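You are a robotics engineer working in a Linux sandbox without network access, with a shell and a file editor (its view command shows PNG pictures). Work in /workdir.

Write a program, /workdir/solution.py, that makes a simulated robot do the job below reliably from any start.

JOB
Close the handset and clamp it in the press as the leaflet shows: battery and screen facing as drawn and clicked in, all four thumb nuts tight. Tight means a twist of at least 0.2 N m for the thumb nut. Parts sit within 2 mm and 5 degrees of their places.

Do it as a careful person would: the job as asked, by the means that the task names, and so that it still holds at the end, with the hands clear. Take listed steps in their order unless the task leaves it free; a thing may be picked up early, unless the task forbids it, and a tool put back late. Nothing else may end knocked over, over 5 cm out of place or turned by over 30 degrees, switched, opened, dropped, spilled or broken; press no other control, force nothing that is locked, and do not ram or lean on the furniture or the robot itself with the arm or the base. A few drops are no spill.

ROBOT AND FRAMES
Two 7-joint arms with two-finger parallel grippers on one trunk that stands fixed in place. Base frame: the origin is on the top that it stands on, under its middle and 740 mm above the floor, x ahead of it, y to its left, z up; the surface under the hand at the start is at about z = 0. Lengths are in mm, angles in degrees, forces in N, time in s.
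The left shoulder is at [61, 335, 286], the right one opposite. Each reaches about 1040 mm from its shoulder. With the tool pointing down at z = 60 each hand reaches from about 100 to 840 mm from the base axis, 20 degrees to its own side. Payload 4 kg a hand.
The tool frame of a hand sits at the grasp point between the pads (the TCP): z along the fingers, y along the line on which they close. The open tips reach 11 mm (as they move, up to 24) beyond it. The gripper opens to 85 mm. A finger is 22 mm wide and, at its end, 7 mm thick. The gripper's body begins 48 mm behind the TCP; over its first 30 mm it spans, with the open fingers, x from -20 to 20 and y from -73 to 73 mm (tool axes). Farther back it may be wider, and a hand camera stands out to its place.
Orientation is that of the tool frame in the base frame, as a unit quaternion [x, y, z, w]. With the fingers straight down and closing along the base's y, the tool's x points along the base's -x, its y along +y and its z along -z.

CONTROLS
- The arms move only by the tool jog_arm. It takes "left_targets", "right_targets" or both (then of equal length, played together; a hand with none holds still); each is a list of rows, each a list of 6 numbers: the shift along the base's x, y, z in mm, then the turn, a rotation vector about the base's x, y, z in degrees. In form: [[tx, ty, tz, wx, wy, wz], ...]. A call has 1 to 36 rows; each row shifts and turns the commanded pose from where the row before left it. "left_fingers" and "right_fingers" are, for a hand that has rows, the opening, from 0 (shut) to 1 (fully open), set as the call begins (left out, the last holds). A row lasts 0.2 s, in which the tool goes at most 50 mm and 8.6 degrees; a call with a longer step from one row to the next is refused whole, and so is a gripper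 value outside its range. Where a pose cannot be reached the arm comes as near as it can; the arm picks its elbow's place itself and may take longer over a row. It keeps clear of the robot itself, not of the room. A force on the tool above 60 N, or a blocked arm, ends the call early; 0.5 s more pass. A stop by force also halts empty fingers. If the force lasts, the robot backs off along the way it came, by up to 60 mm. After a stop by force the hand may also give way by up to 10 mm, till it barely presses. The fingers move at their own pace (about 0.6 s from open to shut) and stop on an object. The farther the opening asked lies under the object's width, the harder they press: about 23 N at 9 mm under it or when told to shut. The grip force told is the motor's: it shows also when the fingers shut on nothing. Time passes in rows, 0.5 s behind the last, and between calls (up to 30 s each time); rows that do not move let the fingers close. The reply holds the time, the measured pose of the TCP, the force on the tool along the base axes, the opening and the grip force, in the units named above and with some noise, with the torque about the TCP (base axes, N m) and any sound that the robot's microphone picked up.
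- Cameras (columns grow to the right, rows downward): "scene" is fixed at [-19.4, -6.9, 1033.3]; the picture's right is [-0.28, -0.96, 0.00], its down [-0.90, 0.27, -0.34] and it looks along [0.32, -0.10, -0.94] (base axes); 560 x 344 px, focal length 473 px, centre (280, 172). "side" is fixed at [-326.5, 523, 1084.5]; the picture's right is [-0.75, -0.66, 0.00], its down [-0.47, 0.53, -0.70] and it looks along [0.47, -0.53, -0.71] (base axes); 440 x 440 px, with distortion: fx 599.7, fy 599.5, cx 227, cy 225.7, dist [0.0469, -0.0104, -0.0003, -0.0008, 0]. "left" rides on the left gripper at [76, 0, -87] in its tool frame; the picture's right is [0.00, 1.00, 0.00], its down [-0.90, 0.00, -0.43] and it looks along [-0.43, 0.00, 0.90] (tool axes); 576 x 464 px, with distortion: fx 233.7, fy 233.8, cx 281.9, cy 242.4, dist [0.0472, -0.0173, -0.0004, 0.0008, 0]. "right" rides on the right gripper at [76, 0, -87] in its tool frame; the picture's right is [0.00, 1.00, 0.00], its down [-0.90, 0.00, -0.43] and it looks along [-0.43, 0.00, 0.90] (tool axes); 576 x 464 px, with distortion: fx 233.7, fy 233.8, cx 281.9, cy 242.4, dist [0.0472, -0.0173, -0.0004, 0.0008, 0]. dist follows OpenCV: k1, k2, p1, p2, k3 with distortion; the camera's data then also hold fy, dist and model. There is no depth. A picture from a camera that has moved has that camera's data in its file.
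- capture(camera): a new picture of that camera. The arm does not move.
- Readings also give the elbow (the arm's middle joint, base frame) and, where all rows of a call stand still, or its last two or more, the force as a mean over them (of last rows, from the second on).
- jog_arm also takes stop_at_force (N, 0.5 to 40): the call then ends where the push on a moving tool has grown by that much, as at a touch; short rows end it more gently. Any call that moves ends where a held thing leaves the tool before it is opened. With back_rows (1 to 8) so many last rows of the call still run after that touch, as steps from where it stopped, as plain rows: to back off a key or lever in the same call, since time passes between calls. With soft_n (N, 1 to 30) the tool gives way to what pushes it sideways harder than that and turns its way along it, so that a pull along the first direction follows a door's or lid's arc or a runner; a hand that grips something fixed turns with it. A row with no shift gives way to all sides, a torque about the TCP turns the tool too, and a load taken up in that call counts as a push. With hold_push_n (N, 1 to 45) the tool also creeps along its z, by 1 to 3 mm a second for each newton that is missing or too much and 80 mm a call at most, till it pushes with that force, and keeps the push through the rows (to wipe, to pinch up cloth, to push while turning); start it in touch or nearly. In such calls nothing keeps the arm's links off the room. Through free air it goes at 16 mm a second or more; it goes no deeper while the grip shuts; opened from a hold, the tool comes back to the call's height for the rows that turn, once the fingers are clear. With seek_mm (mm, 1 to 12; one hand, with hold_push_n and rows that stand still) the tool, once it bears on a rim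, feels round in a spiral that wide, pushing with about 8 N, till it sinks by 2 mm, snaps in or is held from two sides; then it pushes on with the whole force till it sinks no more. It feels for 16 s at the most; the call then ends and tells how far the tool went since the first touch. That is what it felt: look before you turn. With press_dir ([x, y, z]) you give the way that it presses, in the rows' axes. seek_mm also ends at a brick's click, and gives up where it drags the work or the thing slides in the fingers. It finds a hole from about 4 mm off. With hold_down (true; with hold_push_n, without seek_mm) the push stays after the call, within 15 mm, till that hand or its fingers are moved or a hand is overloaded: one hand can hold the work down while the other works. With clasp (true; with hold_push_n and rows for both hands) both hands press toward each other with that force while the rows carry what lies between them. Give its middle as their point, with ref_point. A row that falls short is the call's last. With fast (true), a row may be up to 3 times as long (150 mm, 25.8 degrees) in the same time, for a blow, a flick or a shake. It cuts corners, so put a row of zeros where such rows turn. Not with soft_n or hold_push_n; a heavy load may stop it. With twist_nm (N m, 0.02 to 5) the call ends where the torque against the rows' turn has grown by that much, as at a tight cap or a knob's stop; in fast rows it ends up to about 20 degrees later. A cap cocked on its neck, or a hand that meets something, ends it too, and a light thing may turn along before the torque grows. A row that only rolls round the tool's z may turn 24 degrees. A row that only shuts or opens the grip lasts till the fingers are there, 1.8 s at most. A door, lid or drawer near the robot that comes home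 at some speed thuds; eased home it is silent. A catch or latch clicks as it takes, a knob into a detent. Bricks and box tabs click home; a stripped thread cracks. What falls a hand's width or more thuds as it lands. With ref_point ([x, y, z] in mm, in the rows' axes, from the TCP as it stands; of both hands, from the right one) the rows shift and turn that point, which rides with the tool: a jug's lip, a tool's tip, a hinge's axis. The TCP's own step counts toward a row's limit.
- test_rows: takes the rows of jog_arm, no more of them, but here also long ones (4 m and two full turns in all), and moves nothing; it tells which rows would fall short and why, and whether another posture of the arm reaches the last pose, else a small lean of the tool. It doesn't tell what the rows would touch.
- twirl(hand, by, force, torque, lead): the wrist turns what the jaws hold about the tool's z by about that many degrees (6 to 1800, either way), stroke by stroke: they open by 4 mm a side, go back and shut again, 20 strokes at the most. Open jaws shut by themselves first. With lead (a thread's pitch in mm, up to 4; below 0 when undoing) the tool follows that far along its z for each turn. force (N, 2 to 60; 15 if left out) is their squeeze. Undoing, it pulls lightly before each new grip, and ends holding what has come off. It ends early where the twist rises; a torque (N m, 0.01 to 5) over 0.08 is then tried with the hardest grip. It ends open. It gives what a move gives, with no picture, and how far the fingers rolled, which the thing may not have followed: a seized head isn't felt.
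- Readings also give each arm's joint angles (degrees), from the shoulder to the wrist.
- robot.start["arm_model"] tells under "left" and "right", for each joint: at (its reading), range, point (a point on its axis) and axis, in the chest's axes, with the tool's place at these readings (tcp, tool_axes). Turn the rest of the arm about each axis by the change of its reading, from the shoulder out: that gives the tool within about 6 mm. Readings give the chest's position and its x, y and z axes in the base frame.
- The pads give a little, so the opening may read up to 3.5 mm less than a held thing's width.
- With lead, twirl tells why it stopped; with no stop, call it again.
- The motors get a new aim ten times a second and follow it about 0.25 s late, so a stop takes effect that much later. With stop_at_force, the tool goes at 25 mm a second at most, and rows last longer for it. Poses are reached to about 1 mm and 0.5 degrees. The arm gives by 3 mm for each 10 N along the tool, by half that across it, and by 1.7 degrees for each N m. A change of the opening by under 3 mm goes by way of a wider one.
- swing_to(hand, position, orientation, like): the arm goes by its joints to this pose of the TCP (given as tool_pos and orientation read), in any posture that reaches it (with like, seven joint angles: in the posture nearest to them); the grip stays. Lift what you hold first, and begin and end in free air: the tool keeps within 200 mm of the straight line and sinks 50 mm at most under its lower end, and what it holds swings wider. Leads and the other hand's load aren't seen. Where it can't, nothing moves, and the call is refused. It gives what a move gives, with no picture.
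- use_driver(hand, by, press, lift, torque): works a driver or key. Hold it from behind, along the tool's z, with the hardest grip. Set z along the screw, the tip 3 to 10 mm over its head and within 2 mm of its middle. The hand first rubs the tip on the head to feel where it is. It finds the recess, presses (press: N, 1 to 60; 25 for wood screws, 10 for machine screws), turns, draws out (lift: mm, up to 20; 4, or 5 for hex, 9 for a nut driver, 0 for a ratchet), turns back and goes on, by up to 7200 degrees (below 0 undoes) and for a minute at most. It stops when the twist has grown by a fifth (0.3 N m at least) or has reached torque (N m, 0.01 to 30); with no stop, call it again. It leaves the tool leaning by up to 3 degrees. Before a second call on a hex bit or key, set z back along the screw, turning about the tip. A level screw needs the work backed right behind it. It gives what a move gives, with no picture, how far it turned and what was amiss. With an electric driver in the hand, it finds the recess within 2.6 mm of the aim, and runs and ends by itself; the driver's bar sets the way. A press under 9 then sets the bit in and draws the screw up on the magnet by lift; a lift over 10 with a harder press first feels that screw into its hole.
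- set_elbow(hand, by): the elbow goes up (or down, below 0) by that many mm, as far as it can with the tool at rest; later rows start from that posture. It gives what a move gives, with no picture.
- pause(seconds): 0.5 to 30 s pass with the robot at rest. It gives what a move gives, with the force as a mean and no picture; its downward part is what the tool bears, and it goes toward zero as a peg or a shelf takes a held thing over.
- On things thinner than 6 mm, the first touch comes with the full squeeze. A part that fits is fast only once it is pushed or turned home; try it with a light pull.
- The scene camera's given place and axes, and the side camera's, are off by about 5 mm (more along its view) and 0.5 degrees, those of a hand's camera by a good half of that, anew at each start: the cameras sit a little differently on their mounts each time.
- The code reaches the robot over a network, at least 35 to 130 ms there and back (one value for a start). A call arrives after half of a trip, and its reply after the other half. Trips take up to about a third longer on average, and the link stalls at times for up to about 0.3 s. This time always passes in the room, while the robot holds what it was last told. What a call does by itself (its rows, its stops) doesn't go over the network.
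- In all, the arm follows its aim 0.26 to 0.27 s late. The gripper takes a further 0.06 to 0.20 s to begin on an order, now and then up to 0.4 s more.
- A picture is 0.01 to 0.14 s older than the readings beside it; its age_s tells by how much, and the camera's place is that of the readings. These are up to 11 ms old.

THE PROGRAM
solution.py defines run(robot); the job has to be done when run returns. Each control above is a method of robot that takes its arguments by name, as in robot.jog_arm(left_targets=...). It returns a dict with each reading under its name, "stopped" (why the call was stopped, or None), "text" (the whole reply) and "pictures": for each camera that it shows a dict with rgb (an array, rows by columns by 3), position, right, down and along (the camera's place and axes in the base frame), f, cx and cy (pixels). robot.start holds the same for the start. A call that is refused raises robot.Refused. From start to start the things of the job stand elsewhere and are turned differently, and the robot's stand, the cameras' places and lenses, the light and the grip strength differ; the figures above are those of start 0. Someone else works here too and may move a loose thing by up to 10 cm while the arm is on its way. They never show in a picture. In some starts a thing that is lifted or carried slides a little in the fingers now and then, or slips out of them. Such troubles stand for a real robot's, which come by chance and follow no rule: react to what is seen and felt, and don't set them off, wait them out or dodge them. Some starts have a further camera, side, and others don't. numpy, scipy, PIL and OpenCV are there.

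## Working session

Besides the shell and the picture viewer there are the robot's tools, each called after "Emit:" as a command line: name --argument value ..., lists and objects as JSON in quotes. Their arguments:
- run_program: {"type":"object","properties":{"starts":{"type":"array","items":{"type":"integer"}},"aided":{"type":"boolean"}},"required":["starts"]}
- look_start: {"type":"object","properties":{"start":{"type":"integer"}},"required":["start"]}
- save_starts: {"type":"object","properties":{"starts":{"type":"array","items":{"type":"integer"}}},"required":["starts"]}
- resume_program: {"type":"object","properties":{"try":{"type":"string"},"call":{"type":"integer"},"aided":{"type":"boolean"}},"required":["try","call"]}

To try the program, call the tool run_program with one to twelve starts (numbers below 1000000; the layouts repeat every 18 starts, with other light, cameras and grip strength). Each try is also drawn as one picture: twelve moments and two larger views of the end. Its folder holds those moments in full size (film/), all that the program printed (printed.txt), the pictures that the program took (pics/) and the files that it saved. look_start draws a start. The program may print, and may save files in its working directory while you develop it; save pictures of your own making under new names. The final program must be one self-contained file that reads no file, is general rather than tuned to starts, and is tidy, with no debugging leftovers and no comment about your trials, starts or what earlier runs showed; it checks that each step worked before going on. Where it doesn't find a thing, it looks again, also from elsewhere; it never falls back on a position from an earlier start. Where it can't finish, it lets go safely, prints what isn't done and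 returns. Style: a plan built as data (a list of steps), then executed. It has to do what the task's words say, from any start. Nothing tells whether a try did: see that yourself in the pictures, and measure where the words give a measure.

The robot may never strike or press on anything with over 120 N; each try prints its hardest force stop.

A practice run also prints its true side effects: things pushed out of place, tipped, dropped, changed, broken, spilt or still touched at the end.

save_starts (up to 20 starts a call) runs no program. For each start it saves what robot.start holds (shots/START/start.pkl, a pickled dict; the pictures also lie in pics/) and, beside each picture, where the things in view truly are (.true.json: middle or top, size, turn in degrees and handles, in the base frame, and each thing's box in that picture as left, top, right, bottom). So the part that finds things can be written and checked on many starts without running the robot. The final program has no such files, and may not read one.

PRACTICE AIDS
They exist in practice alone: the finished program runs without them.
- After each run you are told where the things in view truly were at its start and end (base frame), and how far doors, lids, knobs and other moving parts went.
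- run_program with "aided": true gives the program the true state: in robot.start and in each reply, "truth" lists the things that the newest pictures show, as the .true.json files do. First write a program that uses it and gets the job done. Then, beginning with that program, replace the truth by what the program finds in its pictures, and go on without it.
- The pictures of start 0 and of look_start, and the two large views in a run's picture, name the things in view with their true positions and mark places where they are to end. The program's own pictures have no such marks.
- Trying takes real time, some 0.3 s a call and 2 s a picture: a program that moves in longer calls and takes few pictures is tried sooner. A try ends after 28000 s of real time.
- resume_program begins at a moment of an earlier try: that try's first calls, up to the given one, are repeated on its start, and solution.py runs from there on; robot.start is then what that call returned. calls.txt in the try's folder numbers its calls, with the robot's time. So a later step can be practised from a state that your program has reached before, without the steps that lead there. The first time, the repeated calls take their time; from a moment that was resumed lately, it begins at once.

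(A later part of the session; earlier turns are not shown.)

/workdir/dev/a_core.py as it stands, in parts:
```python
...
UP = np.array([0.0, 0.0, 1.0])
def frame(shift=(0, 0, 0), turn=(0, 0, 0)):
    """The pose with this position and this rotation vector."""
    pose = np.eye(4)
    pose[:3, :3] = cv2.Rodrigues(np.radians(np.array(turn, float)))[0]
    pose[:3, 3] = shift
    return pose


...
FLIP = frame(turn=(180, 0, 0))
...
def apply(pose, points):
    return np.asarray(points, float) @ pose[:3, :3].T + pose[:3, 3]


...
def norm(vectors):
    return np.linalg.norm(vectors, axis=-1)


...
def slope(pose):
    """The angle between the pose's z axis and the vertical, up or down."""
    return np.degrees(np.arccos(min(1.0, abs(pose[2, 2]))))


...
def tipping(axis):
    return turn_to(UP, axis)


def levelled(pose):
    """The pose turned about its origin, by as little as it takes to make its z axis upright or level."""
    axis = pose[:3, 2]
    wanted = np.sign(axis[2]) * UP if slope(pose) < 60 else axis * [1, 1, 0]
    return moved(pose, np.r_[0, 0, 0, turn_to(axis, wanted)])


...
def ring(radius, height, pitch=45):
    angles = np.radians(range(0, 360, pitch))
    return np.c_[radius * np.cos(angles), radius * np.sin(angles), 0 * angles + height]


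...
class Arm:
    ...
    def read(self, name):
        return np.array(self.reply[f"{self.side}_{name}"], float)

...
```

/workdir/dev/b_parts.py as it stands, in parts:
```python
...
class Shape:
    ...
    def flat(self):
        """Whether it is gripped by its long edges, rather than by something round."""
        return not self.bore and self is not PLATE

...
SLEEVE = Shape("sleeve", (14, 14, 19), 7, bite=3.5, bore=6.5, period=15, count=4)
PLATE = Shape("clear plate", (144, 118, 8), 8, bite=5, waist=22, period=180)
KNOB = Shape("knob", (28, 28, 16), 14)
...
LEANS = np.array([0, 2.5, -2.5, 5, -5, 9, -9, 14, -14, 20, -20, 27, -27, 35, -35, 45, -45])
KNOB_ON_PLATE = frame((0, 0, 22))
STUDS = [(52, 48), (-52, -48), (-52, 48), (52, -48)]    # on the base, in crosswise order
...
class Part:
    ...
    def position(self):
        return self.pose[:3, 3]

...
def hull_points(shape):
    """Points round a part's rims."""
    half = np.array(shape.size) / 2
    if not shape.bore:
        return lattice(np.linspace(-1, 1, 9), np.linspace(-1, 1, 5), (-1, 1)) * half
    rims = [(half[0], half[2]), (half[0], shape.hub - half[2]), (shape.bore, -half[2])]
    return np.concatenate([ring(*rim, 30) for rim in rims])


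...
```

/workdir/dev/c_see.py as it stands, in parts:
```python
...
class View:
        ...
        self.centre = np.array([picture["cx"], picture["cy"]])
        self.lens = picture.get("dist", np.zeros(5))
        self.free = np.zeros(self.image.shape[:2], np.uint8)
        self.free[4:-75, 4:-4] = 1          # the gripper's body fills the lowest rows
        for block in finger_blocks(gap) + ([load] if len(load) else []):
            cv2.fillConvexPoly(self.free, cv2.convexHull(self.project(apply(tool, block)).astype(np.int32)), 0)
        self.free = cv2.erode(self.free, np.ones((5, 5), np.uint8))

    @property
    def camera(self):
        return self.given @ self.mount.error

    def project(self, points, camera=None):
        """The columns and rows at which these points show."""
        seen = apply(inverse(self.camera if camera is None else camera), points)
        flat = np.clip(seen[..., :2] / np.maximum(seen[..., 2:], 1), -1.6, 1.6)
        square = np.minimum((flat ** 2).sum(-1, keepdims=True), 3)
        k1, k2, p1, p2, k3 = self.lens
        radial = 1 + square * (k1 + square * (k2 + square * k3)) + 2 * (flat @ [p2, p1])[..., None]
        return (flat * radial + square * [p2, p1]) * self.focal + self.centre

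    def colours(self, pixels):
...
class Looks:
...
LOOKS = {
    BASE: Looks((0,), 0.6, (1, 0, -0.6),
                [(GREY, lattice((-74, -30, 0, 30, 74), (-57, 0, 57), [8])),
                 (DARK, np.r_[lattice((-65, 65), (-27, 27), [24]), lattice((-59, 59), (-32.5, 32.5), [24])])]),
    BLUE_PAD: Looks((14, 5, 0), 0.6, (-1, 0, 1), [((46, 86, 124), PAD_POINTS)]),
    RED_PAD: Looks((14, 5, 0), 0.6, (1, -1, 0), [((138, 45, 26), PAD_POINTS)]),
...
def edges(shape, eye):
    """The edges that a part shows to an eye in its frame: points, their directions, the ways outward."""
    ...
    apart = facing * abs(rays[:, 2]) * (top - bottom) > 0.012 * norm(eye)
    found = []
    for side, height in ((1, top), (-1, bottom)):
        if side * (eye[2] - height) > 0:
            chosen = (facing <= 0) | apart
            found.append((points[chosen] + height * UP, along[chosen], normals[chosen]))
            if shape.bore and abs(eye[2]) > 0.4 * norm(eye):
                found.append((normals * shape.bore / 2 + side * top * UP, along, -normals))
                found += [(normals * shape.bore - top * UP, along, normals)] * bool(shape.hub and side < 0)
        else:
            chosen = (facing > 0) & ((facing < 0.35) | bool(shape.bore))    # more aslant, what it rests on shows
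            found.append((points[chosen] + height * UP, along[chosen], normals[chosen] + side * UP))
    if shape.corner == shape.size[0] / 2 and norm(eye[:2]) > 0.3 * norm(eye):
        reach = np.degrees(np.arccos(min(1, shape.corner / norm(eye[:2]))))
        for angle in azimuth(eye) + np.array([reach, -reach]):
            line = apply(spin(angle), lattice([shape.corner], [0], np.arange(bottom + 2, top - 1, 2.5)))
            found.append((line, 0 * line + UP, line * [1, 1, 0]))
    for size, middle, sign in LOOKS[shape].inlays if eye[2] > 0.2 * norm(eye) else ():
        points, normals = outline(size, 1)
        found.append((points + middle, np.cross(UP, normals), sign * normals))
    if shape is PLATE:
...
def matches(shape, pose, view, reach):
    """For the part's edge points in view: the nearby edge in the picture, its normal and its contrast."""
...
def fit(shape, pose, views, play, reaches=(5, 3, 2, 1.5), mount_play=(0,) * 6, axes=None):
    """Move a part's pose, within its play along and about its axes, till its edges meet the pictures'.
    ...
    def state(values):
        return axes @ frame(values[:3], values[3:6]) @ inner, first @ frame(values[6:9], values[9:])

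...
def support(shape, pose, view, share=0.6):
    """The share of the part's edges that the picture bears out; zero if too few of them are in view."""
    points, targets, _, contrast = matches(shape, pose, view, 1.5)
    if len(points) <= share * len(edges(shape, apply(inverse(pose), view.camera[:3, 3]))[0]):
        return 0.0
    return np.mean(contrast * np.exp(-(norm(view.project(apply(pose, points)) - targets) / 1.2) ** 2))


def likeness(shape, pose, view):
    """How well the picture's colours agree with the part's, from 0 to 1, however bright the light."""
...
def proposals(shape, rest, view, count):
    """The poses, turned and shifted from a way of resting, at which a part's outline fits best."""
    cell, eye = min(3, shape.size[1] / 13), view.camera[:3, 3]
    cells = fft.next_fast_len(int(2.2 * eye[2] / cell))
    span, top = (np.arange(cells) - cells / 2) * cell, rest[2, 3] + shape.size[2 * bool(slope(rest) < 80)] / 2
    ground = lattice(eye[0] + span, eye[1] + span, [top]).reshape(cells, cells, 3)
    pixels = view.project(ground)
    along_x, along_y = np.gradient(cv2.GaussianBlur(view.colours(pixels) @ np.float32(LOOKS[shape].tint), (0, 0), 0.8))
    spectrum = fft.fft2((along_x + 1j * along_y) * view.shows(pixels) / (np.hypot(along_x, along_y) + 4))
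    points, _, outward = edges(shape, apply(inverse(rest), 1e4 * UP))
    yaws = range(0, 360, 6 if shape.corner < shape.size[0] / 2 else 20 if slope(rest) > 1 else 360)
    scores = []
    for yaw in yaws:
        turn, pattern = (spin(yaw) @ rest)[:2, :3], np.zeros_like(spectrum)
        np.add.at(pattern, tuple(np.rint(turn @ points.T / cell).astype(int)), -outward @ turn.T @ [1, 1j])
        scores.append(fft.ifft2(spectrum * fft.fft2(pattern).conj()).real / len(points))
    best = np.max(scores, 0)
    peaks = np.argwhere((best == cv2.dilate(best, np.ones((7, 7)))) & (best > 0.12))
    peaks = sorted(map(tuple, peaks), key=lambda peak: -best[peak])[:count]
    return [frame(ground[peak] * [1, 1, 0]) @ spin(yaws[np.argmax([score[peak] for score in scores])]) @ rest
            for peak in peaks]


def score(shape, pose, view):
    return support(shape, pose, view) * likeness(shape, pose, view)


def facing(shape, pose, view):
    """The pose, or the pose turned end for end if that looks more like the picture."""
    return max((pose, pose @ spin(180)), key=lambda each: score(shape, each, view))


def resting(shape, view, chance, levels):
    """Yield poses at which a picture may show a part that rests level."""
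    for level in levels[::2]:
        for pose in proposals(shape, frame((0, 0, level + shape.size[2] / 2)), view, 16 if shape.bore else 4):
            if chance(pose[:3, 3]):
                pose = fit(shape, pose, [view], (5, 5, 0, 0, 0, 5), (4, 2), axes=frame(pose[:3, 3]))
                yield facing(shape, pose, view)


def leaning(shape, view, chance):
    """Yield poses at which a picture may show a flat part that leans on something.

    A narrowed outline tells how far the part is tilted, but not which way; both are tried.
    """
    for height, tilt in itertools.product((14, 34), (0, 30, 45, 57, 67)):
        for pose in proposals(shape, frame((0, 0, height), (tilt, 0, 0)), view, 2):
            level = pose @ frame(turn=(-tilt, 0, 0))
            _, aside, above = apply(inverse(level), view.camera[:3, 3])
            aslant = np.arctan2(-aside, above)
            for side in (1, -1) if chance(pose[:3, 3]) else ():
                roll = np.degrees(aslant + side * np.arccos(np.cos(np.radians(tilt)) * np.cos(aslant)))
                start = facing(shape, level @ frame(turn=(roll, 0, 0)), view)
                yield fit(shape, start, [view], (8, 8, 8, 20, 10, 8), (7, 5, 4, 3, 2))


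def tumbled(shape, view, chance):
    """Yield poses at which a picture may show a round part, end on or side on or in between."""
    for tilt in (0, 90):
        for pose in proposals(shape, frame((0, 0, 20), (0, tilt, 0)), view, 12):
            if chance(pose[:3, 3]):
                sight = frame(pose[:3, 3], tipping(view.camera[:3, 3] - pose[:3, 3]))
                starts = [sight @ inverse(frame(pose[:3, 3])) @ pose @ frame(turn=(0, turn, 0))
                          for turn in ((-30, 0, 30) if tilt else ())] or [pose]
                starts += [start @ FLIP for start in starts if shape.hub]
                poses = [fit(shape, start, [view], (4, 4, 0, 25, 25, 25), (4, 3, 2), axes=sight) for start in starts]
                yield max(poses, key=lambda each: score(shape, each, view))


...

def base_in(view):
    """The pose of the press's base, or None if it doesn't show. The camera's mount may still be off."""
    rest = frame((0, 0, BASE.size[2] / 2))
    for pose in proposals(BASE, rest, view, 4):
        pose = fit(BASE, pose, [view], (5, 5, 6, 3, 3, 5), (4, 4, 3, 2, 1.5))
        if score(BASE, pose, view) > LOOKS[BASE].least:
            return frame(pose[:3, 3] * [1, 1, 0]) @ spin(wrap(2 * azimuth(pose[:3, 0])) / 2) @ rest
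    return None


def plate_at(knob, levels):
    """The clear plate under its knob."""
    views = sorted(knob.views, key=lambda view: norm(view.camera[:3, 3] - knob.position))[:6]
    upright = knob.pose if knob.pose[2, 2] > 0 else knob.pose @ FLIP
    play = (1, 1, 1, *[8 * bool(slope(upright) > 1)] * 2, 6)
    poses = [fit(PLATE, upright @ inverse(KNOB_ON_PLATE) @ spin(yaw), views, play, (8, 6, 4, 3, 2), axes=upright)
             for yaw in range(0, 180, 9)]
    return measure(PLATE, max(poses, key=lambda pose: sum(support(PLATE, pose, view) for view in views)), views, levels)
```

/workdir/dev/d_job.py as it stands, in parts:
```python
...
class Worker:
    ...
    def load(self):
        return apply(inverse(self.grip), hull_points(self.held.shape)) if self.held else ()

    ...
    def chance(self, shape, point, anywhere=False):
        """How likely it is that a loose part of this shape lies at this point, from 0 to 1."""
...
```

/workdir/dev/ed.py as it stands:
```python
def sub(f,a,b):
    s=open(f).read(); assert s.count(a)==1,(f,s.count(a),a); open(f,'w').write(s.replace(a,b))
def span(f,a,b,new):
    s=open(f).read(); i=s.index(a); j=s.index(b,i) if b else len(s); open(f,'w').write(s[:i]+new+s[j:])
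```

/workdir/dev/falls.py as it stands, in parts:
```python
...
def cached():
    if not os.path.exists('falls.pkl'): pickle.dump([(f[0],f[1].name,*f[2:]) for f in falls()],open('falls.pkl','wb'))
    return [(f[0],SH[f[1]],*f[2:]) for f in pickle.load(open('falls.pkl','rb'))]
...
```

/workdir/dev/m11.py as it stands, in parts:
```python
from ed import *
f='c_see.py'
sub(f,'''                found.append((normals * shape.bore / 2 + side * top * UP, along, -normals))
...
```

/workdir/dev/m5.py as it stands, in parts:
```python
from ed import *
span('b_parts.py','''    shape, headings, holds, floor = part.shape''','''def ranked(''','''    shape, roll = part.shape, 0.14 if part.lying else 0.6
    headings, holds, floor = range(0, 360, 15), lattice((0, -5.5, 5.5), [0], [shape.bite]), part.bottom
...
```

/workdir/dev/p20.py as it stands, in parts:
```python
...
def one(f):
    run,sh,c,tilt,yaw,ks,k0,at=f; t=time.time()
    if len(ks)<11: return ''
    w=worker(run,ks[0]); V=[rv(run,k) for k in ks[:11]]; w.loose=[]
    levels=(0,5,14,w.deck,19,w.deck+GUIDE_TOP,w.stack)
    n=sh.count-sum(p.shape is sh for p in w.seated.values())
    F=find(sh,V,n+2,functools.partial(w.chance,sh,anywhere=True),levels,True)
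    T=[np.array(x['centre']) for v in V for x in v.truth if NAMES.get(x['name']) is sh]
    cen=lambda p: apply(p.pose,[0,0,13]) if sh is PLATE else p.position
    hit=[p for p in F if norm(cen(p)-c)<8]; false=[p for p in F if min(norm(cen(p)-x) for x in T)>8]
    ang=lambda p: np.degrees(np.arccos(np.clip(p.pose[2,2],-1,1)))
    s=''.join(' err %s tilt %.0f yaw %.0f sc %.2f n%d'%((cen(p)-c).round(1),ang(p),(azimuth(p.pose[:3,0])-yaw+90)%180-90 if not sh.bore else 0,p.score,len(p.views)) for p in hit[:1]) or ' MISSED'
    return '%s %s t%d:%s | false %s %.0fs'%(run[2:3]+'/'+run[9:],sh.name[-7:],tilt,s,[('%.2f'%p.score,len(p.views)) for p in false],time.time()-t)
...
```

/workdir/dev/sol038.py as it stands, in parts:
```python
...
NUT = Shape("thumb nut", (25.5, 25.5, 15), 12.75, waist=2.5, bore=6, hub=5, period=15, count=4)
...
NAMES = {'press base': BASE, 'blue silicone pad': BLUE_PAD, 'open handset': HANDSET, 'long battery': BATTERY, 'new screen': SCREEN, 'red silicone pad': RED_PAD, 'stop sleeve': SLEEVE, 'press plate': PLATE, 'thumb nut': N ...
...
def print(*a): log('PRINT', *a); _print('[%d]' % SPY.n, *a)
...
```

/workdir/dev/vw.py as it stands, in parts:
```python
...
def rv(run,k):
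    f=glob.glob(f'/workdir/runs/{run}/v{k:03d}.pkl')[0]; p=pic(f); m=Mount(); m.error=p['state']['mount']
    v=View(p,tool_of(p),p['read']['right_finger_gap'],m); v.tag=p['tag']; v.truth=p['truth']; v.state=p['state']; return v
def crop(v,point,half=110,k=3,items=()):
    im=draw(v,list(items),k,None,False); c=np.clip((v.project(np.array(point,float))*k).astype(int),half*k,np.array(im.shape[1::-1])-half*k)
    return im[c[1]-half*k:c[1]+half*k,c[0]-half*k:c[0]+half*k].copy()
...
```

```bash
cd /workdir/dev; sed -i 's/run,sh,c,tilt,yaw,ks,k0,at=f; t=time.time()/run,sh,c,tilt,yaw,ks,k0,at=f; sh=SH[sh.name]; t=time.time()/' p20.py; time python p20.py "not sh.flat"
```

```text
0/18 sleeve t90: err [-0.2 -0.   1. ] tilt 90 yaw 0 sc 0.39 n8 | false [('0.29', 4), ('0.31', 6)] 52s
0/18 sleeve t146: err [-0.9 -0.5  0.9] tilt 28 yaw 0 sc 0.72 n9 | false [('0.32', 2), ('0.29', 5)] 52s
0/19 sleeve t90: err [ 0.1 -0.7 -0.4] tilt 95 yaw 0 sc 0.47 n9 | false [] 46s
0/19 sleeve t90: err [ 0.5  0.3 -0.1] tilt 90 yaw 0 sc 0.39 n9 | false [('0.28', 6)] 43s
0/20 sleeve t180: err [-0.4 -1.  -0.5] tilt 0 yaw 0 sc 0.77 n8 | false [('0.34', 3), ('0.34', 5)] 58s
0/20 sleeve t162: err [ 0.4 -0.3  0.2] tilt 18 yaw 0 sc 0.84 n8 | false [] 45s
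0/20 r plate t29: err [0.7 0.1 0.3] tilt 30 yaw -0 sc 0.69 n6 | false [] 31s
0/20 umb nut t0: err [ 0.6 -0.3 -0.5] tilt 0 yaw 0 sc 0.71 n6 | false [('0.47', 2), ('0.30', 3)] 32s
0/20 umb nut t180: err [ 0.4  0.  -0.5] tilt 0 yaw 0 sc 0.59 n4 | false [] 31s
0/21 r plate t12: MISSED | false [('0.29', 5)] 31s
0/21 umb nut t180: err [ 1.9  0.  -0.9] tilt 18 yaw 0 sc 0.66 n10 | false [] 33s
0/22 sleeve t90: MISSED | false [('0.42', 4), ('0.38', 3), ('0.37', 8)] 57s
0/22 sleeve t90: err [-0.3 -0.1 -0.1] tilt 90 yaw 0 sc 0.33 n8 | false [('0.32', 2), ('0.34', 2)] 53s
0/23 sleeve t180: err [-0.4 -0.8 -0.5] tilt 0 yaw 0 sc 0.91 n7 | false [('0.37', 3), ('0.29', 4)] 55s
0/23 umb nut t180: err [-0.5  0.2 -0.5] tilt 0 yaw 0 sc 0.66 n7 | false [] 29s
0/24 sleeve t90: err [-0.   0.4 -0.1] tilt 90 yaw 0 sc 0.44 n7 | false [('0.35', 8), ('0.33', 3)] 61s
0/24 sleeve t73: err [-0.2 -0.   0.9] tilt 75 yaw 0 sc 0.42 n7 | false [('0.34', 2), ('0.34', 3)] 52s
0/25 sleeve t1: err [0.2 0.4 0.6] tilt 178 yaw 0 sc 0.90 n8 | false [('0.39', 5), ('0.38', 2)] 70s
0/25 sleeve t90: err [-0.5  0.2 -0.2] tilt 90 yaw 0 sc 0.40 n9 | false [('0.45', 2), ('0.37', 6)] 52s
0/26 sleeve t90: err [-0.5 -0.6  0.6] tilt 94 yaw 0 sc 0.45 n9 | false [('0.38', 3), ('0.35', 2)] 58s
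0/26 r plate t37: err [-0.3  0.1  0.8] tilt 37 yaw -0 sc 0.78 n6 | false [] 37s
0/27 sleeve t1: err [-0.5 -0.2  0.7] tilt 2 yaw 0 sc 0.90 n9 | false [('0.35', 6), ('0.37', 8)] 71s
0/27 sleeve t0: err [-0.6 -0.5 -0.5] tilt 0 yaw 0 sc 0.81 n9 | false [('0.50', 4), ('0.34', 3)] 50s
Still running in the background as job /tmp/bash_jobs.1000/2520ef975c10 (pid 8891).
```

```bash
cd /workdir/dev; cat > p21.py <<'E'
from falls import *
for run,sh,c,tilt,yaw,ks,k0,at in cached():
    if sh is NUT and len(ks)>=11:
        V=[rv(run,k) for k in ks[:11]]; c=c-[0,0,.5]; out=[]
        for name,R in (('up',np.eye(4)),('flip',FLIP)):
            Vs=[v for v in V if norm(v.camera[:2,3]-c[:2])<1.3*v.camera[2,3] and support(NUT,frame(c)@R,v)>0]
            p=fit(NUT,frame(c)@R,Vs,(3,3,0,0,0,0),(4,2.5,1.5))
            print(run,tilt,name,(p[:3,3]-c).round(1),np.round([support(NUT,p,v) for v in Vs],2),np.round([likeness(NUT,p,v) for v in Vs],2))
            v=min(Vs,key=lambda v:norm(v.camera[:3,3]-c)); out.append(crop(v,c,28,7,[(NUT,p)]))
            v=max(Vs,key=lambda v:(v.camera[2,3]-c[2])/norm(v.camera[:3,3]-c)); out.append(crop(v,c,28,7,[(NUT,p)]))
        rows=globals().setdefault('rows',[]); rows.append(np.hstack(out))
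cv2.imwrite('a.png',np.vstack(rows))
E
python p21.py; cat /tmp/bash_jobs.1000/2520ef975c10/stdout | tail -2
```

```text
040_start20 0 up [ 0.6 -0.3  0. ] [0.69 0.72 0.69 0.81 0.78 0.68 0.76 0.74] [0.4  0.28 0.59 0.88 0.76 0.59 0.8  0.95]
040_start20 0 flip [ 0.4 -0.5  0. ] [0.45 0.46 0.42 0.31 0.32 0.35 0.33 0.35] [0.42 0.33 0.62 0.88 0.76 0.59 0.79 0.95]
040_start20 180 up [0.4 0.  0. ] [0.51 0.76 0.82 0.62] [0.76 0.94 0.6  0.39]
040_start20 180 flip [0.3 0.1 0. ] [0.58 0.72 0.61 0.55] [0.75 0.94 0.6  0.39]
040_start21 180 up [0.4 0.3 0. ] [0.53 0.47 0.47 0.65 0.82 0.67 0.56 0.66 0.57] [0.85 0.81 0.75 0.84 0.91 0.55 0.37 0.34 0.58]
040_start21 180 flip [-0.   0.4  0. ] [0.72 0.66 0.65 0.64 0.68 0.58 0.55 0.6  0.65] [0.84 0.8  0.74 0.83 0.89 0.54 0.37 0.33 0.57]
040_start23 180 up [-0.5  0.1  0. ] [0.57 0.54 0.66 0.81 0.61 0.58 0.53] [0.74 0.68 0.82 0.95 0.59 0.53 0.58]
040_start23 180 flip [-0.8  0.4  0. ] [0.65 0.66 0.71 0.65 0.57 0.65 0.73] [0.73 0.67 0.82 0.94 0.6  0.53 0.58]
0/27 sleeve t0: err [-0.6 -0.5 -0.5] tilt 0 yaw 0 sc 0.81 n9 | false [('0.50', 4), ('0.34', 3)] 50s
0/27 r plate t34: err [-0.7 -5.4 -0.5] tilt 0 yaw 6 sc 0.27 n6 | false [] 44s
```

View /workdir/dev/a.png

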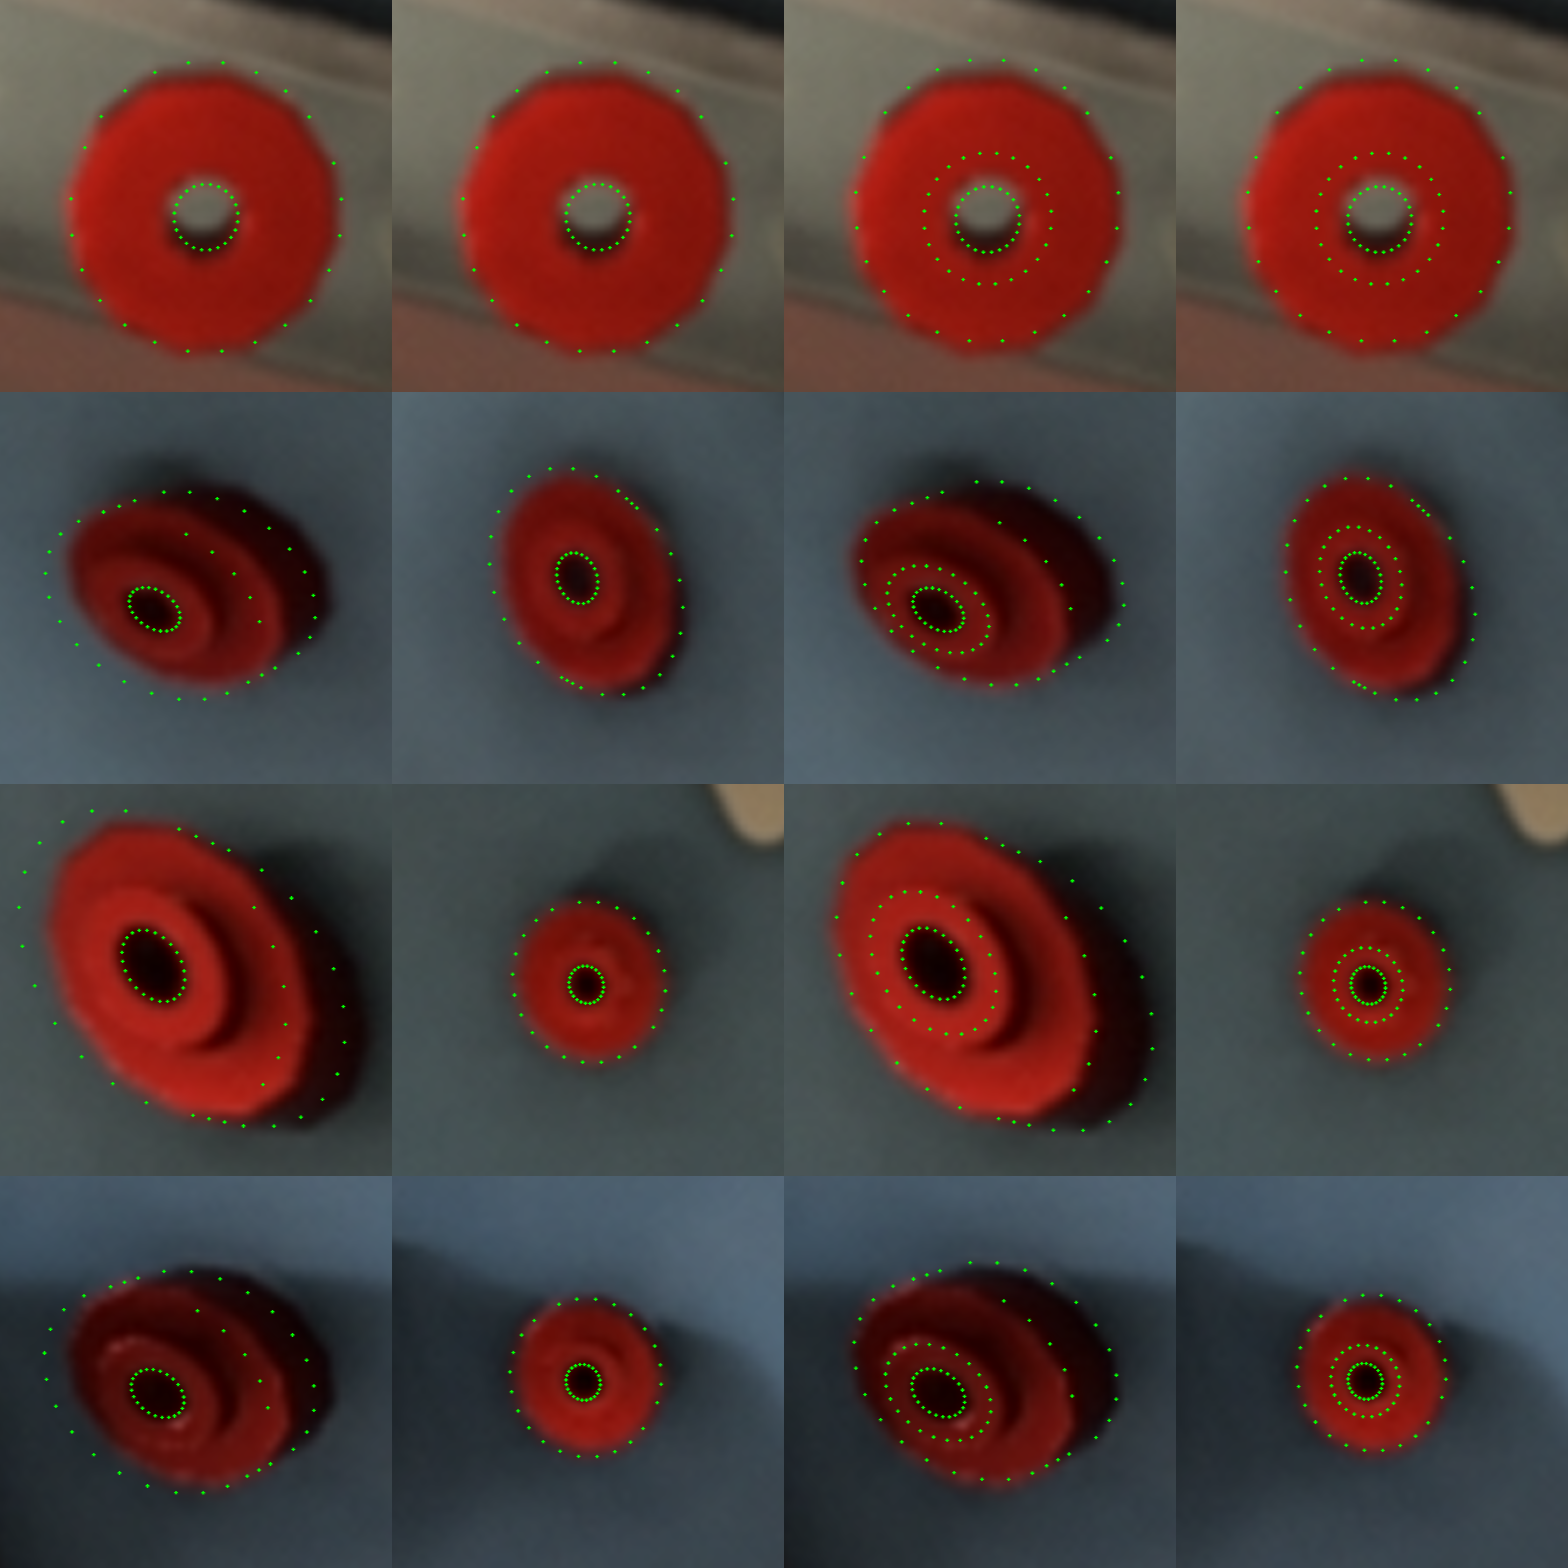

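```bash
cd /workdir/dev; cat > m12.py <<'E'
from ed import *
f='c_see.py'
sub(f,'''                found += [(normals * shape.bore - top * UP, along, normals)] * bool(shape.hub and side < 0)
''','''            if shape.hub and side < 0:
                near = apart & (facing > 0)
                found.append((normals[near] * HUB_RADIUS - top * UP, along[near], normals[near]))
''')
sub('b_parts.py','''KNOB_ON_PLATE =''','''HUB_RADIUS = 7
KNOB_ON_PLATE =''')
sub('b_parts.py','(shape.bore, -half[2])]','(HUB_RADIUS, -half[2])]')
E
PYTHONPATH=. python m12.py; cat > p22.py <<'E'
from falls import *
import dataclasses
C=[(tilt,c-[0,0,.5],[rv(run,k) for k in ks[:11]]) for run,sh,c,tilt,yaw,ks,k0,at in cached() if sh is NUT and len(ks)>=11]
g=edges.__globals__
for hub in (5,6,7):
  for r in (6.5,7,7.5,8):
    N=dataclasses.replace(NUT,hub=hub); LOOKS[N]=LOOKS[NUT]; g['HUB_RADIUS']=r; out=[]
    for tilt,c,V in C:
        for R in (np.eye(4),FLIP):
            Vs=[v for v in V if norm(v.camera[:2,3]-c[:2])<1.3*v.camera[2,3] and support(N,frame(c)@R,v)>0]
            p=fit(N,frame(c)@R,Vs,(3,3,0,0,0,0),(4,2.5,1.5)); out.append(np.mean([support(N,p,v)**2 for v in Vs])**.5)
    print(hub,r,np.round(out,2))
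E
python p22.py
```

```text
5 6.5 [0.73 0.5  0.69 0.75 0.61 0.75 0.62 0.77]
5 7 [0.73 0.51 0.69 0.75 0.61 0.76 0.62 0.78]
5 7.5 [0.73 0.51 0.69 0.75 0.61 0.76 0.62 0.78]
5 8 [0.73 0.51 0.69 0.75 0.61 0.75 0.62 0.77]
6 6.5 [0.76 0.49 0.7  0.71 0.62 0.71 0.62 0.73]
6 7 [0.76 0.5  0.7  0.71 0.62 0.72 0.62 0.74]
6 7.5 [0.76 0.5  0.7  0.71 0.62 0.72 0.62 0.74]
6 8 [0.76 0.5  0.7  0.71 0.62 0.72 0.62 0.74]
7 6.5 [0.77 0.49 0.72 0.67 0.63 0.67 0.64 0.69]
7 7 [0.77 0.49 0.72 0.67 0.63 0.67 0.64 0.69]
7 7.5 [0.77 0.49 0.72 0.67 0.63 0.67 0.64 0.7 ]
7 8 [0.77 0.49 0.72 0.67 0.63 0.67 0.64 0.69]
```

```bash
cd /workdir/dev; cat > m13.py <<'E'
from ed import *
f='c_see.py'
sub('b_parts.py','HUB_RADIUS = 7','HUB_RADIUS = 7.2')
span(f,'def resting(','def leaning(','''def resting(shape, view, chance, levels):
    """Yield poses at which a picture may show a part that rests level."""
    rests = [frame((0, 0, level + shape.size[2] / 2)) for level in levels[::2]]
    for rest in rests + [frame((0, 0, levels[0] + 7), (0, 90, 0))] * (shape is SLEEVE):
        for pose in proposals(shape, rest, view, 16 if shape.bore else 4):
            if chance(pose[:3, 3]):
                pose = fit(shape, pose, [view], (5, 5, 0, 0, 0, 5), (4, 2), axes=frame(pose[:3, 3]))
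                yield facing(shape, pose, view)


''')
span(f,'def tumbled(','def base_in(','''def tumbled(shape, view, chance, views):
    """Yield poses at which a picture may show a round part in any attitude; the other views give the range."""
    for tilt in (0, 90):
        for pose in proposals(shape, frame((0, 0, 20), (0, tilt, 0)), view, 12):
            if not chance(pose[:3, 3]):
                continue
            sight = frame(pose[:3, 3], tipping(view.camera[:3, 3] - pose[:3, 3]))
            side_on = sight @ frame(-pose[:3, 3]) @ pose
            starts = [side_on @ frame(turn=(0, turn, 0)) for turn in (-35, 0, 35)] if tilt else [pose, sight]
            pose = max((fit(shape, start, [view], (4, 4, 0, 25, 25, 25), (4, 3, 2), axes=sight) for start in starts),
                       key=lambda each: score(shape, each, view))
            if score(shape, pose, view) > 0.25:
                others = [other for other in nearest(views, pose) if other is not view]
                poses = [along_sight(pose, view, height - pose[2, 3]) for height in range(7, 85, 3)]
                agreed = [agreement(shape, each, others) for each in poses]
                if max(agreed) > 0.3:
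                    yield poses[np.argmax(agreed)]


def measure(shape, pose, views, levels):
    """The part that lies near this pose, as the pictures that show it place it.

    It rests level on one of the levels, unless a pose of its own fits clearly better.
    """
    views = [view for view in views if norm(view.camera[:2, 3] - pose[:2, 3]) < 1.3 * view.camera[2, 3]
             and support(shape, pose, view) > 0]
    if not views:
        return Part(shape, pose)
    clearest = max(views, key=lambda view: score(shape, pose, view))
    poses = [pose, pose @ FLIP] if shape.hub else [pose]
    rests = [along_sight(levelled(each), clearest, level - Part(shape, levelled(each)).bottom)
             for each, level in itertools.product(poses, levels)]
    play = (3, 3, 0, 0, 0, 5 * bool(slope(pose) > 60 or not shape.bore))
    tried = [(0, fit(shape, rest, views, play, (4, 2.5, 1.5), axes=frame(rest[:3, 3])))
             for rest in sorted(rests, key=lambda rest: -agreement(shape, rest, views))[:3]]
    play = (3, 3, 3, 15, 15, 0 if shape.bore else 5)
    tried += [(0.1, fit(shape, each, views, play, (4, 3, 3, 2, 2, 1.5))) for each in poses]
    pose = max(tried, key=lambda each: agreement(shape, each[1], views) - each[0])[1]
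    scores = np.array([score(shape, pose, view) for view in views])
    best = np.sqrt(np.sort(np.r_[scores, 0.6 * scores.max() * (len(views) < 3)])[-2:].prod())
    return Part(shape, pose, best, [view for view, each in zip(views, scores) if each > 0.4 * best])


def find(shape, views, wanted, chance, levels, fallen=False):
    """Up to so many parts of a shape. chance(point) tells how likely one is to lie there, from 0 to 1.

    Fallen parts are looked for in any attitude, not only as resting on the levels.
    """
    if shape is PLATE:
        knobs = find(KNOB, views, wanted, chance, np.add(levels, 18), fallen)
        return [plate_at(knob, levels) for knob in knobs]
    found, parts = [], []
    for view in views:
        if not fallen:
            poses = resting(shape, view, chance, levels)
        else:
            poses = tumbled(shape, view, chance, views) if shape.round else leaning(shape, view, chance)
        for pose in poses:
            if score(shape, pose, view) > 0.15 and not any(
                    view in part.views and norm(pose[:2, 3] - part.position[:2]) < 4
                    and abs(pose[:3, 2] @ part.pose[:3, 2]) > 0.95 for part in found):
                found.append(measure(shape, pose, views, levels))
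    if DUMP is not None: DUMP.extend((p.pose,p.score) for p in found)
    for part in found:
        part.score *= chance(part.position) * (0.55 if part.lying else 1)   # any bright strip looks like a lying sleeve
    for part in sorted(found, key=lambda part: min(slope(part.pose), 40) / 2000 - part.score):
        if part.score > LOOKS[shape].least and part.bottom > -2 and all(
                norm(part.position - other.position) > 0.9 * shape.size[1] for other in parts):
            parts.append(part)
    return parts[:wanted]


''')
sub(f,'def facing(shape','''DUMP = None
def agreement(shape, pose, views):
    """How well these pictures together bear out the part's edges."""
    return np.mean([support(shape, pose, view) ** 2 for view in views] or 0) ** 0.5


def nearest(views, pose):
    return sorted(views, key=lambda view: norm(view.camera[:3, 3] - pose[:3, 3]))[:6]


def along_sight(pose, view, rise):
    """The pose moved along the view's line of sight, till it has risen by so much."""
    ray = pose[:3, 3] - view.camera[:3, 3]
    return frame(ray * rise / ray[2]) @ pose


def facing(shape''')
sub(f,"    views = sorted(knob.views, key=lambda view: norm(view.camera[:3, 3] - knob.position))[:6]\n","    views = nearest(knob.views, knob.pose)\n")
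sub(f,"    if shape.corner == shape.size[0] / 2 and","    if shape.round and")
sub(f,"yaws = range(0, 360, 6 if shape.corner < shape.size[0] / 2 else 20 if slope(rest) > 1 else 360)","yaws = range(0, 360, 6 if not shape.round else 20 if slope(rest) > 1 else 360)")
sub('b_parts.py','''    @property
    def flat(self):''','''    @property
    def round(self):
        return self.corner == self.size[0] / 2

    @property
    def flat(self):''')
sub('b_parts.py','return not self.bore and self is not PLATE','return not self.round and self is not PLATE')
E
PYTHONPATH=. python m13.py; python - <<'E'
s=open('p20.py').read()
s=s.replace("    F=find(","    D=find.__globals__['DUMP']=[]\n    F=find(").replace("    T=[np.array","    pickle.dump(D,open('cand/%s_%d.pkl'%(run,k0),'wb'))\n    T=[np.array")
open('p20.py','w').write(s)
E
mkdir -p cand; time python p20.py "not sh.flat"
```

```text
0/18 sleeve t90: err [-0.2  0.   1.2] tilt 90 yaw 0 sc 0.38 n8 | false [] 19s
0/18 sleeve t146: err [-0.9 -0.5  1. ] tilt 29 yaw 0 sc 0.73 n9 | false [] 16s
0/19 sleeve t90: err [ 0.5 -0.4  0.2] tilt 90 yaw 0 sc 0.43 n9 | false [] 19s
0/19 sleeve t90: err [0.5 0.3 0.1] tilt 90 yaw 0 sc 0.39 n9 | false [] 18s
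0/20 sleeve t180: err [-0.4 -1.  -0.5] tilt 0 yaw 0 sc 0.77 n8 | false [('0.28', 6)] 22s
0/20 sleeve t162: err [ 0.4 -0.3  0.2] tilt 18 yaw 0 sc 0.84 n8 | false [] 18s
0/20 r plate t29: err [0.7 0.1 0.4] tilt 30 yaw -0 sc 0.69 n6 | false [] 13s
0/20 umb nut t0: err [ 0.6 -0.3 -0.5] tilt 0 yaw 0 sc 0.71 n6 | false [] 12s
0/20 umb nut t180: err [ 0.5 -0.   0.5] tilt 178 yaw 0 sc 0.66 n4 | false [] 12s
0/21 r plate t12: MISSED | false [] 9s
0/21 umb nut t180: err [-0.1  0.4 -0.5] tilt 180 yaw 0 sc 0.75 n7 | false [] 14s
0/22 sleeve t90: err [ 0.2 -0.6  1.1] tilt 90 yaw 0 sc 0.39 n8 | false [('0.32', 5)] 24s
0/22 sleeve t90: err [-0.3 -0.1  0.1] tilt 90 yaw 0 sc 0.33 n8 | false [('0.29', 7), ('0.30', 7)] 21s
0/23 sleeve t180: err [-0.4 -0.8 -0.5] tilt 0 yaw 0 sc 0.91 n8 | false [] 20s
0/23 umb nut t180: err [-0.9  0.3 -0.5] tilt 180 yaw 0 sc 0.70 n7 | false [] 13s
0/24 sleeve t90: err [0.1 0.4 0.1] tilt 90 yaw 0 sc 0.45 n7 | false [('0.35', 9), ('0.31', 7)] 33s
0/24 sleeve t73: err [-0.2  0.1  0.9] tilt 73 yaw 0 sc 0.42 n7 | false [('0.30', 6), ('0.29', 8)] 27s
0/25 sleeve t1: err [0.2 0.4 0.6] tilt 2 yaw 0 sc 0.90 n8 | false [('0.29', 4), ('0.29', 7)] 30s
0/25 sleeve t90: err [-0.4  0.2 -0. ] tilt 90 yaw 0 sc 0.41 n9 | false [('0.36', 7), ('0.29', 6)] 24s
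0/26 sleeve t90: err [-0.5 -0.6  0.6] tilt 94 yaw 0 sc 0.45 n9 | false [('0.38', 3), ('0.37', 5)] 28s
0/26 r plate t37: err [-0.3  0.1  0.8] tilt 37 yaw -0 sc 0.78 n6 | false [] 20s
0/27 sleeve t1: err [-0.5 -0.2  0.7] tilt 2 yaw 0 sc 0.90 n9 | false [('0.37', 8), ('0.31', 3)] 26s
0/27 sleeve t0: err [-0.6 -0.5 -0.5] tilt 0 yaw 0 sc 0.81 n9 | false [('0.50', 4), ('0.30', 3)] 20s
0/27 r plate t34: err [ 0.1 -0.3  0.6] tilt 34 yaw -0 sc 0.79 n6 | false [] 16s
real	4m4.384s
user	7m29.346s
sys	0m3.618s
```

```bash
cd /workdir/dev; cat > p23.py <<'E'
from falls import *
def quad(shape,pose,view):
    points,targets,across,contrast=matches(shape,pose,view,1.5)
    if len(points)<10: return 0
    g=contrast*np.exp(-(norm(view.project(apply(pose,points))-targets)/1.2)**2)
    w=np.maximum(across@ring(1,0)[:,:2].T,0)**4
    return ((g@w)/np.maximum(w.sum(0),1e-3))[w.sum(0)>1].min()
for run,sh,c,tilt,yaw,ks,k0,at in cached():
    if sh.flat or len(ks)<11 or sh is NUT or (sh is PLATE and run[-2:]!='21'): continue
    D=pickle.load(open('cand/%s_%d.pkl'%(run,k0),'rb')); V=[rv(run,k) for k in ks[:11]]; b=V[0].state['base'][1][:3,3]*[1,1,0]
    T=[np.array(x['centre']) for v in V for x in v.truth if NAMES.get(x['name']) is sh]; s=KNOB if sh is PLATE else sh; done=[]
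    for pose,sc in sorted(D,key=lambda d:-d[1]*(.55 if slope(d[0])>60 else 1)):
        p=pose[:3,3]; true=min(norm(p-x) for x in T)<(12 if sh is PLATE else 8)
        if any(norm(p-x)<12 for x in done) or sc*(.55 if slope(pose)>60 else 1)<(.1 if sh is PLATE else .29): continue
        done.append(p)
        if true and slope(pose)<60 and sh is SLEEVE or any(norm(p[:2]-q[1][:2,3])<14 for q in V[0].state['seated'].values() if q[0]=='sleeve'): continue
        Vs=[v for v in V if norm(v.camera[:2,3]-p[:2])<1.3*v.camera[2,3] and support(s,pose,v)>0]
        S=np.array([support(s,pose,v) for v in Vs]); L=np.array([likeness(s,pose,v) for v in Vs]); Q=np.array([quad(s,pose,v) for v in Vs])
        print(run[9:],'TRUE ' if true else 'false',(p-b).round().astype(int),'t%.0f top2 %.2f n%d rms %.2f L %.2f medscore %.2f quad %.2f'%(slope(pose),sc,len(Vs),np.mean(S**2)**.5,np.median(L),np.median(S*L),np.median(Q)))
E
python p23.py | sort -k2,2 -s
```

```text
18 TRUE  [-152 -178    7] t84 top2 0.81 n8 rms 0.74 L 0.96 medscore 0.70 quad 0.45
18 TRUE  [ -57 -127   12] t90 top2 0.70 n8 rms 0.63 L 0.93 medscore 0.57 quad 0.39
19 TRUE  [-141  -11    7] t90 top2 0.77 n9 rms 0.73 L 0.88 medscore 0.61 quad 0.40
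19 TRUE  [-160  -78    7] t90 top2 0.70 n9 rms 0.74 L 0.86 medscore 0.65 quad 0.38
22 TRUE  [ 35 -71   7] t90 top2 0.60 n8 rms 0.64 L 0.82 medscore 0.50 quad 0.21
24 TRUE  [-164  -54    7] t90 top2 0.81 n7 rms 0.74 L 0.96 medscore 0.75 quad 0.39
24 TRUE  [-16  76  12] t73 top2 0.76 n7 rms 0.75 L 0.87 medscore 0.65 quad 0.29
25 TRUE  [-23 -49  23] t90 top2 0.75 n9 rms 0.69 L 0.92 medscore 0.62 quad 0.35
26 TRUE  [-157  -92    8] t86 top2 0.82 n9 rms 0.83 L 0.86 medscore 0.70 quad 0.56
18 false [ -37 -339    7] t90 top2 0.55 n6 rms 0.44 L 0.95 medscore 0.40 quad 0.15
19 false [  43 -338    7] t90 top2 0.57 n6 rms 0.46 L 0.96 medscore 0.43 quad 0.19
20 false [  13 -339    7] t90 top2 0.54 n5 rms 0.47 L 0.96 medscore 0.42 quad 0.10
21 false [ -78 -311    8] t6 top2 0.34 n3 rms 0.62 L 0.59 medscore 0.33 quad 0.15
21 false [ -75 -321   46] t90 top2 0.33 n3 rms 0.52 L 0.57 medscore 0.28 quad 0.30
21 false [58 75 35] t90 top2 0.28 n6 rms 0.37 L 0.40 medscore 0.10 quad 0.10
21 false [-211   17    6] t25 top2 0.15 n6 rms 0.48 L 0.22 medscore 0.10 quad 0.25
21 false [-52  80  46] t90 top2 0.27 n8 rms 0.30 L 0.47 medscore 0.10 quad 0.08
22 false [-57 -48  28] t0 top2 0.32 n10 rms 0.40 L 0.33 medscore 0.12 quad 0.17
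22 false [-78 -82  10] t0 top2 0.31 n8 rms 0.39 L 0.58 medscore 0.23 quad 0.26
22 false [   6 -336   12] t90 top2 0.54 n4 rms 0.49 L 0.86 medscore 0.40 quad 0.23
22 false [-69  50  12] t90 top2 0.54 n9 rms 0.48 L 0.61 medscore 0.32 quad 0.26
22 false [-63 -28  26] t0 top2 0.29 n10 rms 0.47 L 0.34 medscore 0.13 quad 0.24
24 false [-70 -56  12] t90 top2 0.63 n10 rms 0.42 L 0.98 medscore 0.31 quad 0.19
24 false [-42 -57  12] t90 top2 0.57 n9 rms 0.46 L 0.93 medscore 0.42 quad 0.23
24 false [-51  43  28] t0 top2 0.31 n10 rms 0.40 L 0.51 medscore 0.16 quad 0.23
24 false [-56  47  42] t0 top2 0.29 n8 rms 0.43 L 0.38 medscore 0.13 quad 0.25
24 false [-70  43  12] t90 top2 0.54 n10 rms 0.41 L 0.85 medscore 0.31 quad 0.11
25 false [79 97  7] t90 top2 0.55 n8 rms 0.42 L 0.96 medscore 0.38 quad 0.15
25 false [-73  95   7] t90 top2 0.55 n6 rms 0.45 L 0.94 medscore 0.39 quad 0.17
25 false [-74 -50  12] t90 top2 0.55 n8 rms 0.48 L 0.79 medscore 0.34 quad 0.18
25 false [43 97  7] t90 top2 0.54 n8 rms 0.42 L 0.94 medscore 0.37 quad 0.17
25 false [-41 -36  24] t0 top2 0.29 n8 rms 0.39 L 0.31 medscore 0.09 quad 0.15
25 false [-64 -33  24] t0 top2 0.29 n8 rms 0.41 L 0.50 medscore 0.17 quad 0.16
25 false [179  28   9] t56 top2 0.41 n5 rms 0.50 L 0.22 medscore 0.13 quad 0.36
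25 false [ 56 -51  26] t0 top2 0.36 n9 rms 0.39 L 0.48 medscore 0.19 quad 0.20
25 false [180 -99   8] t14 top2 0.31 n5 rms 0.46 L 0.65 medscore 0.27 quad 0.25
25 false [-22 -36  24] t0 top2 0.29 n9 rms 0.42 L 0.45 medscore 0.18 quad 0.26
26 false [  -3 -326   14] t0 top2 0.38 n5 rms 0.41 L 0.15 medscore 0.06 quad 0.27
26 false [ 41 -47  42] t90 top2 0.67 n6 rms 0.52 L 0.87 medscore 0.36 quad 0.24
26 false [-69 -56  12] t90 top2 0.63 n10 rms 0.44 L 0.97 medscore 0.30 quad 0.24
26 false [-58 -50  24] t0 top2 0.33 n11 rms 0.41 L 0.36 medscore 0.12 quad 0.29
26 false [   9 -314   40] t90 top2 0.57 n5 rms 0.47 L 0.36 medscore 0.09 quad 0.16
26 false [-62 -27  28] t0 top2 0.31 n10 rms 0.47 L 0.34 medscore 0.18 quad 0.28
26 false [-150  -79    6] t17 top2 0.30 n9 rms 0.46 L 0.37 medscore 0.15 quad 0.28
27 false [-69 -57  12] t90 top2 0.68 n10 rms 0.48 L 0.96 medscore 0.41 quad 0.17
27 false [  25 -339    7] t90 top2 0.62 n4 rms 0.55 L 0.97 medscore 0.49 quad 0.23
27 false [ 178 -101   10] t0 top2 0.32 n6 rms 0.43 L 0.58 medscore 0.22 quad 0.27
27 false [-47 -57  12] t90 top2 0.57 n9 rms 0.43 L 0.82 medscore 0.32 quad 0.17
27 false [-55  42  42] t0 top2 0.31 n9 rms 0.36 L 0.21 medscore 0.06 quad 0.15
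27 false [-63 -28  28] t0 top2 0.30 n11 rms 0.46 L 0.49 medscore 0.20 quad 0.29
27 false [ -24 -328   16] t50 top2 0.50 n5 rms 0.46 L 0.83 medscore 0.34 quad 0.26
27 false [  24 -339    7] t90 top2 0.56 n5 rms 0.49 L 0.92 medscore 0.42 quad 0.10
27 false [-40 -37  24] t0 top2 0.30 n10 rms 0.35 L 0.41 medscore 0.11 quad 0.13
27 false [  -1 -339    7] t90 top2 0.54 n5 rms 0.48 L 0.89 medscore 0.49 quad 0.29
```

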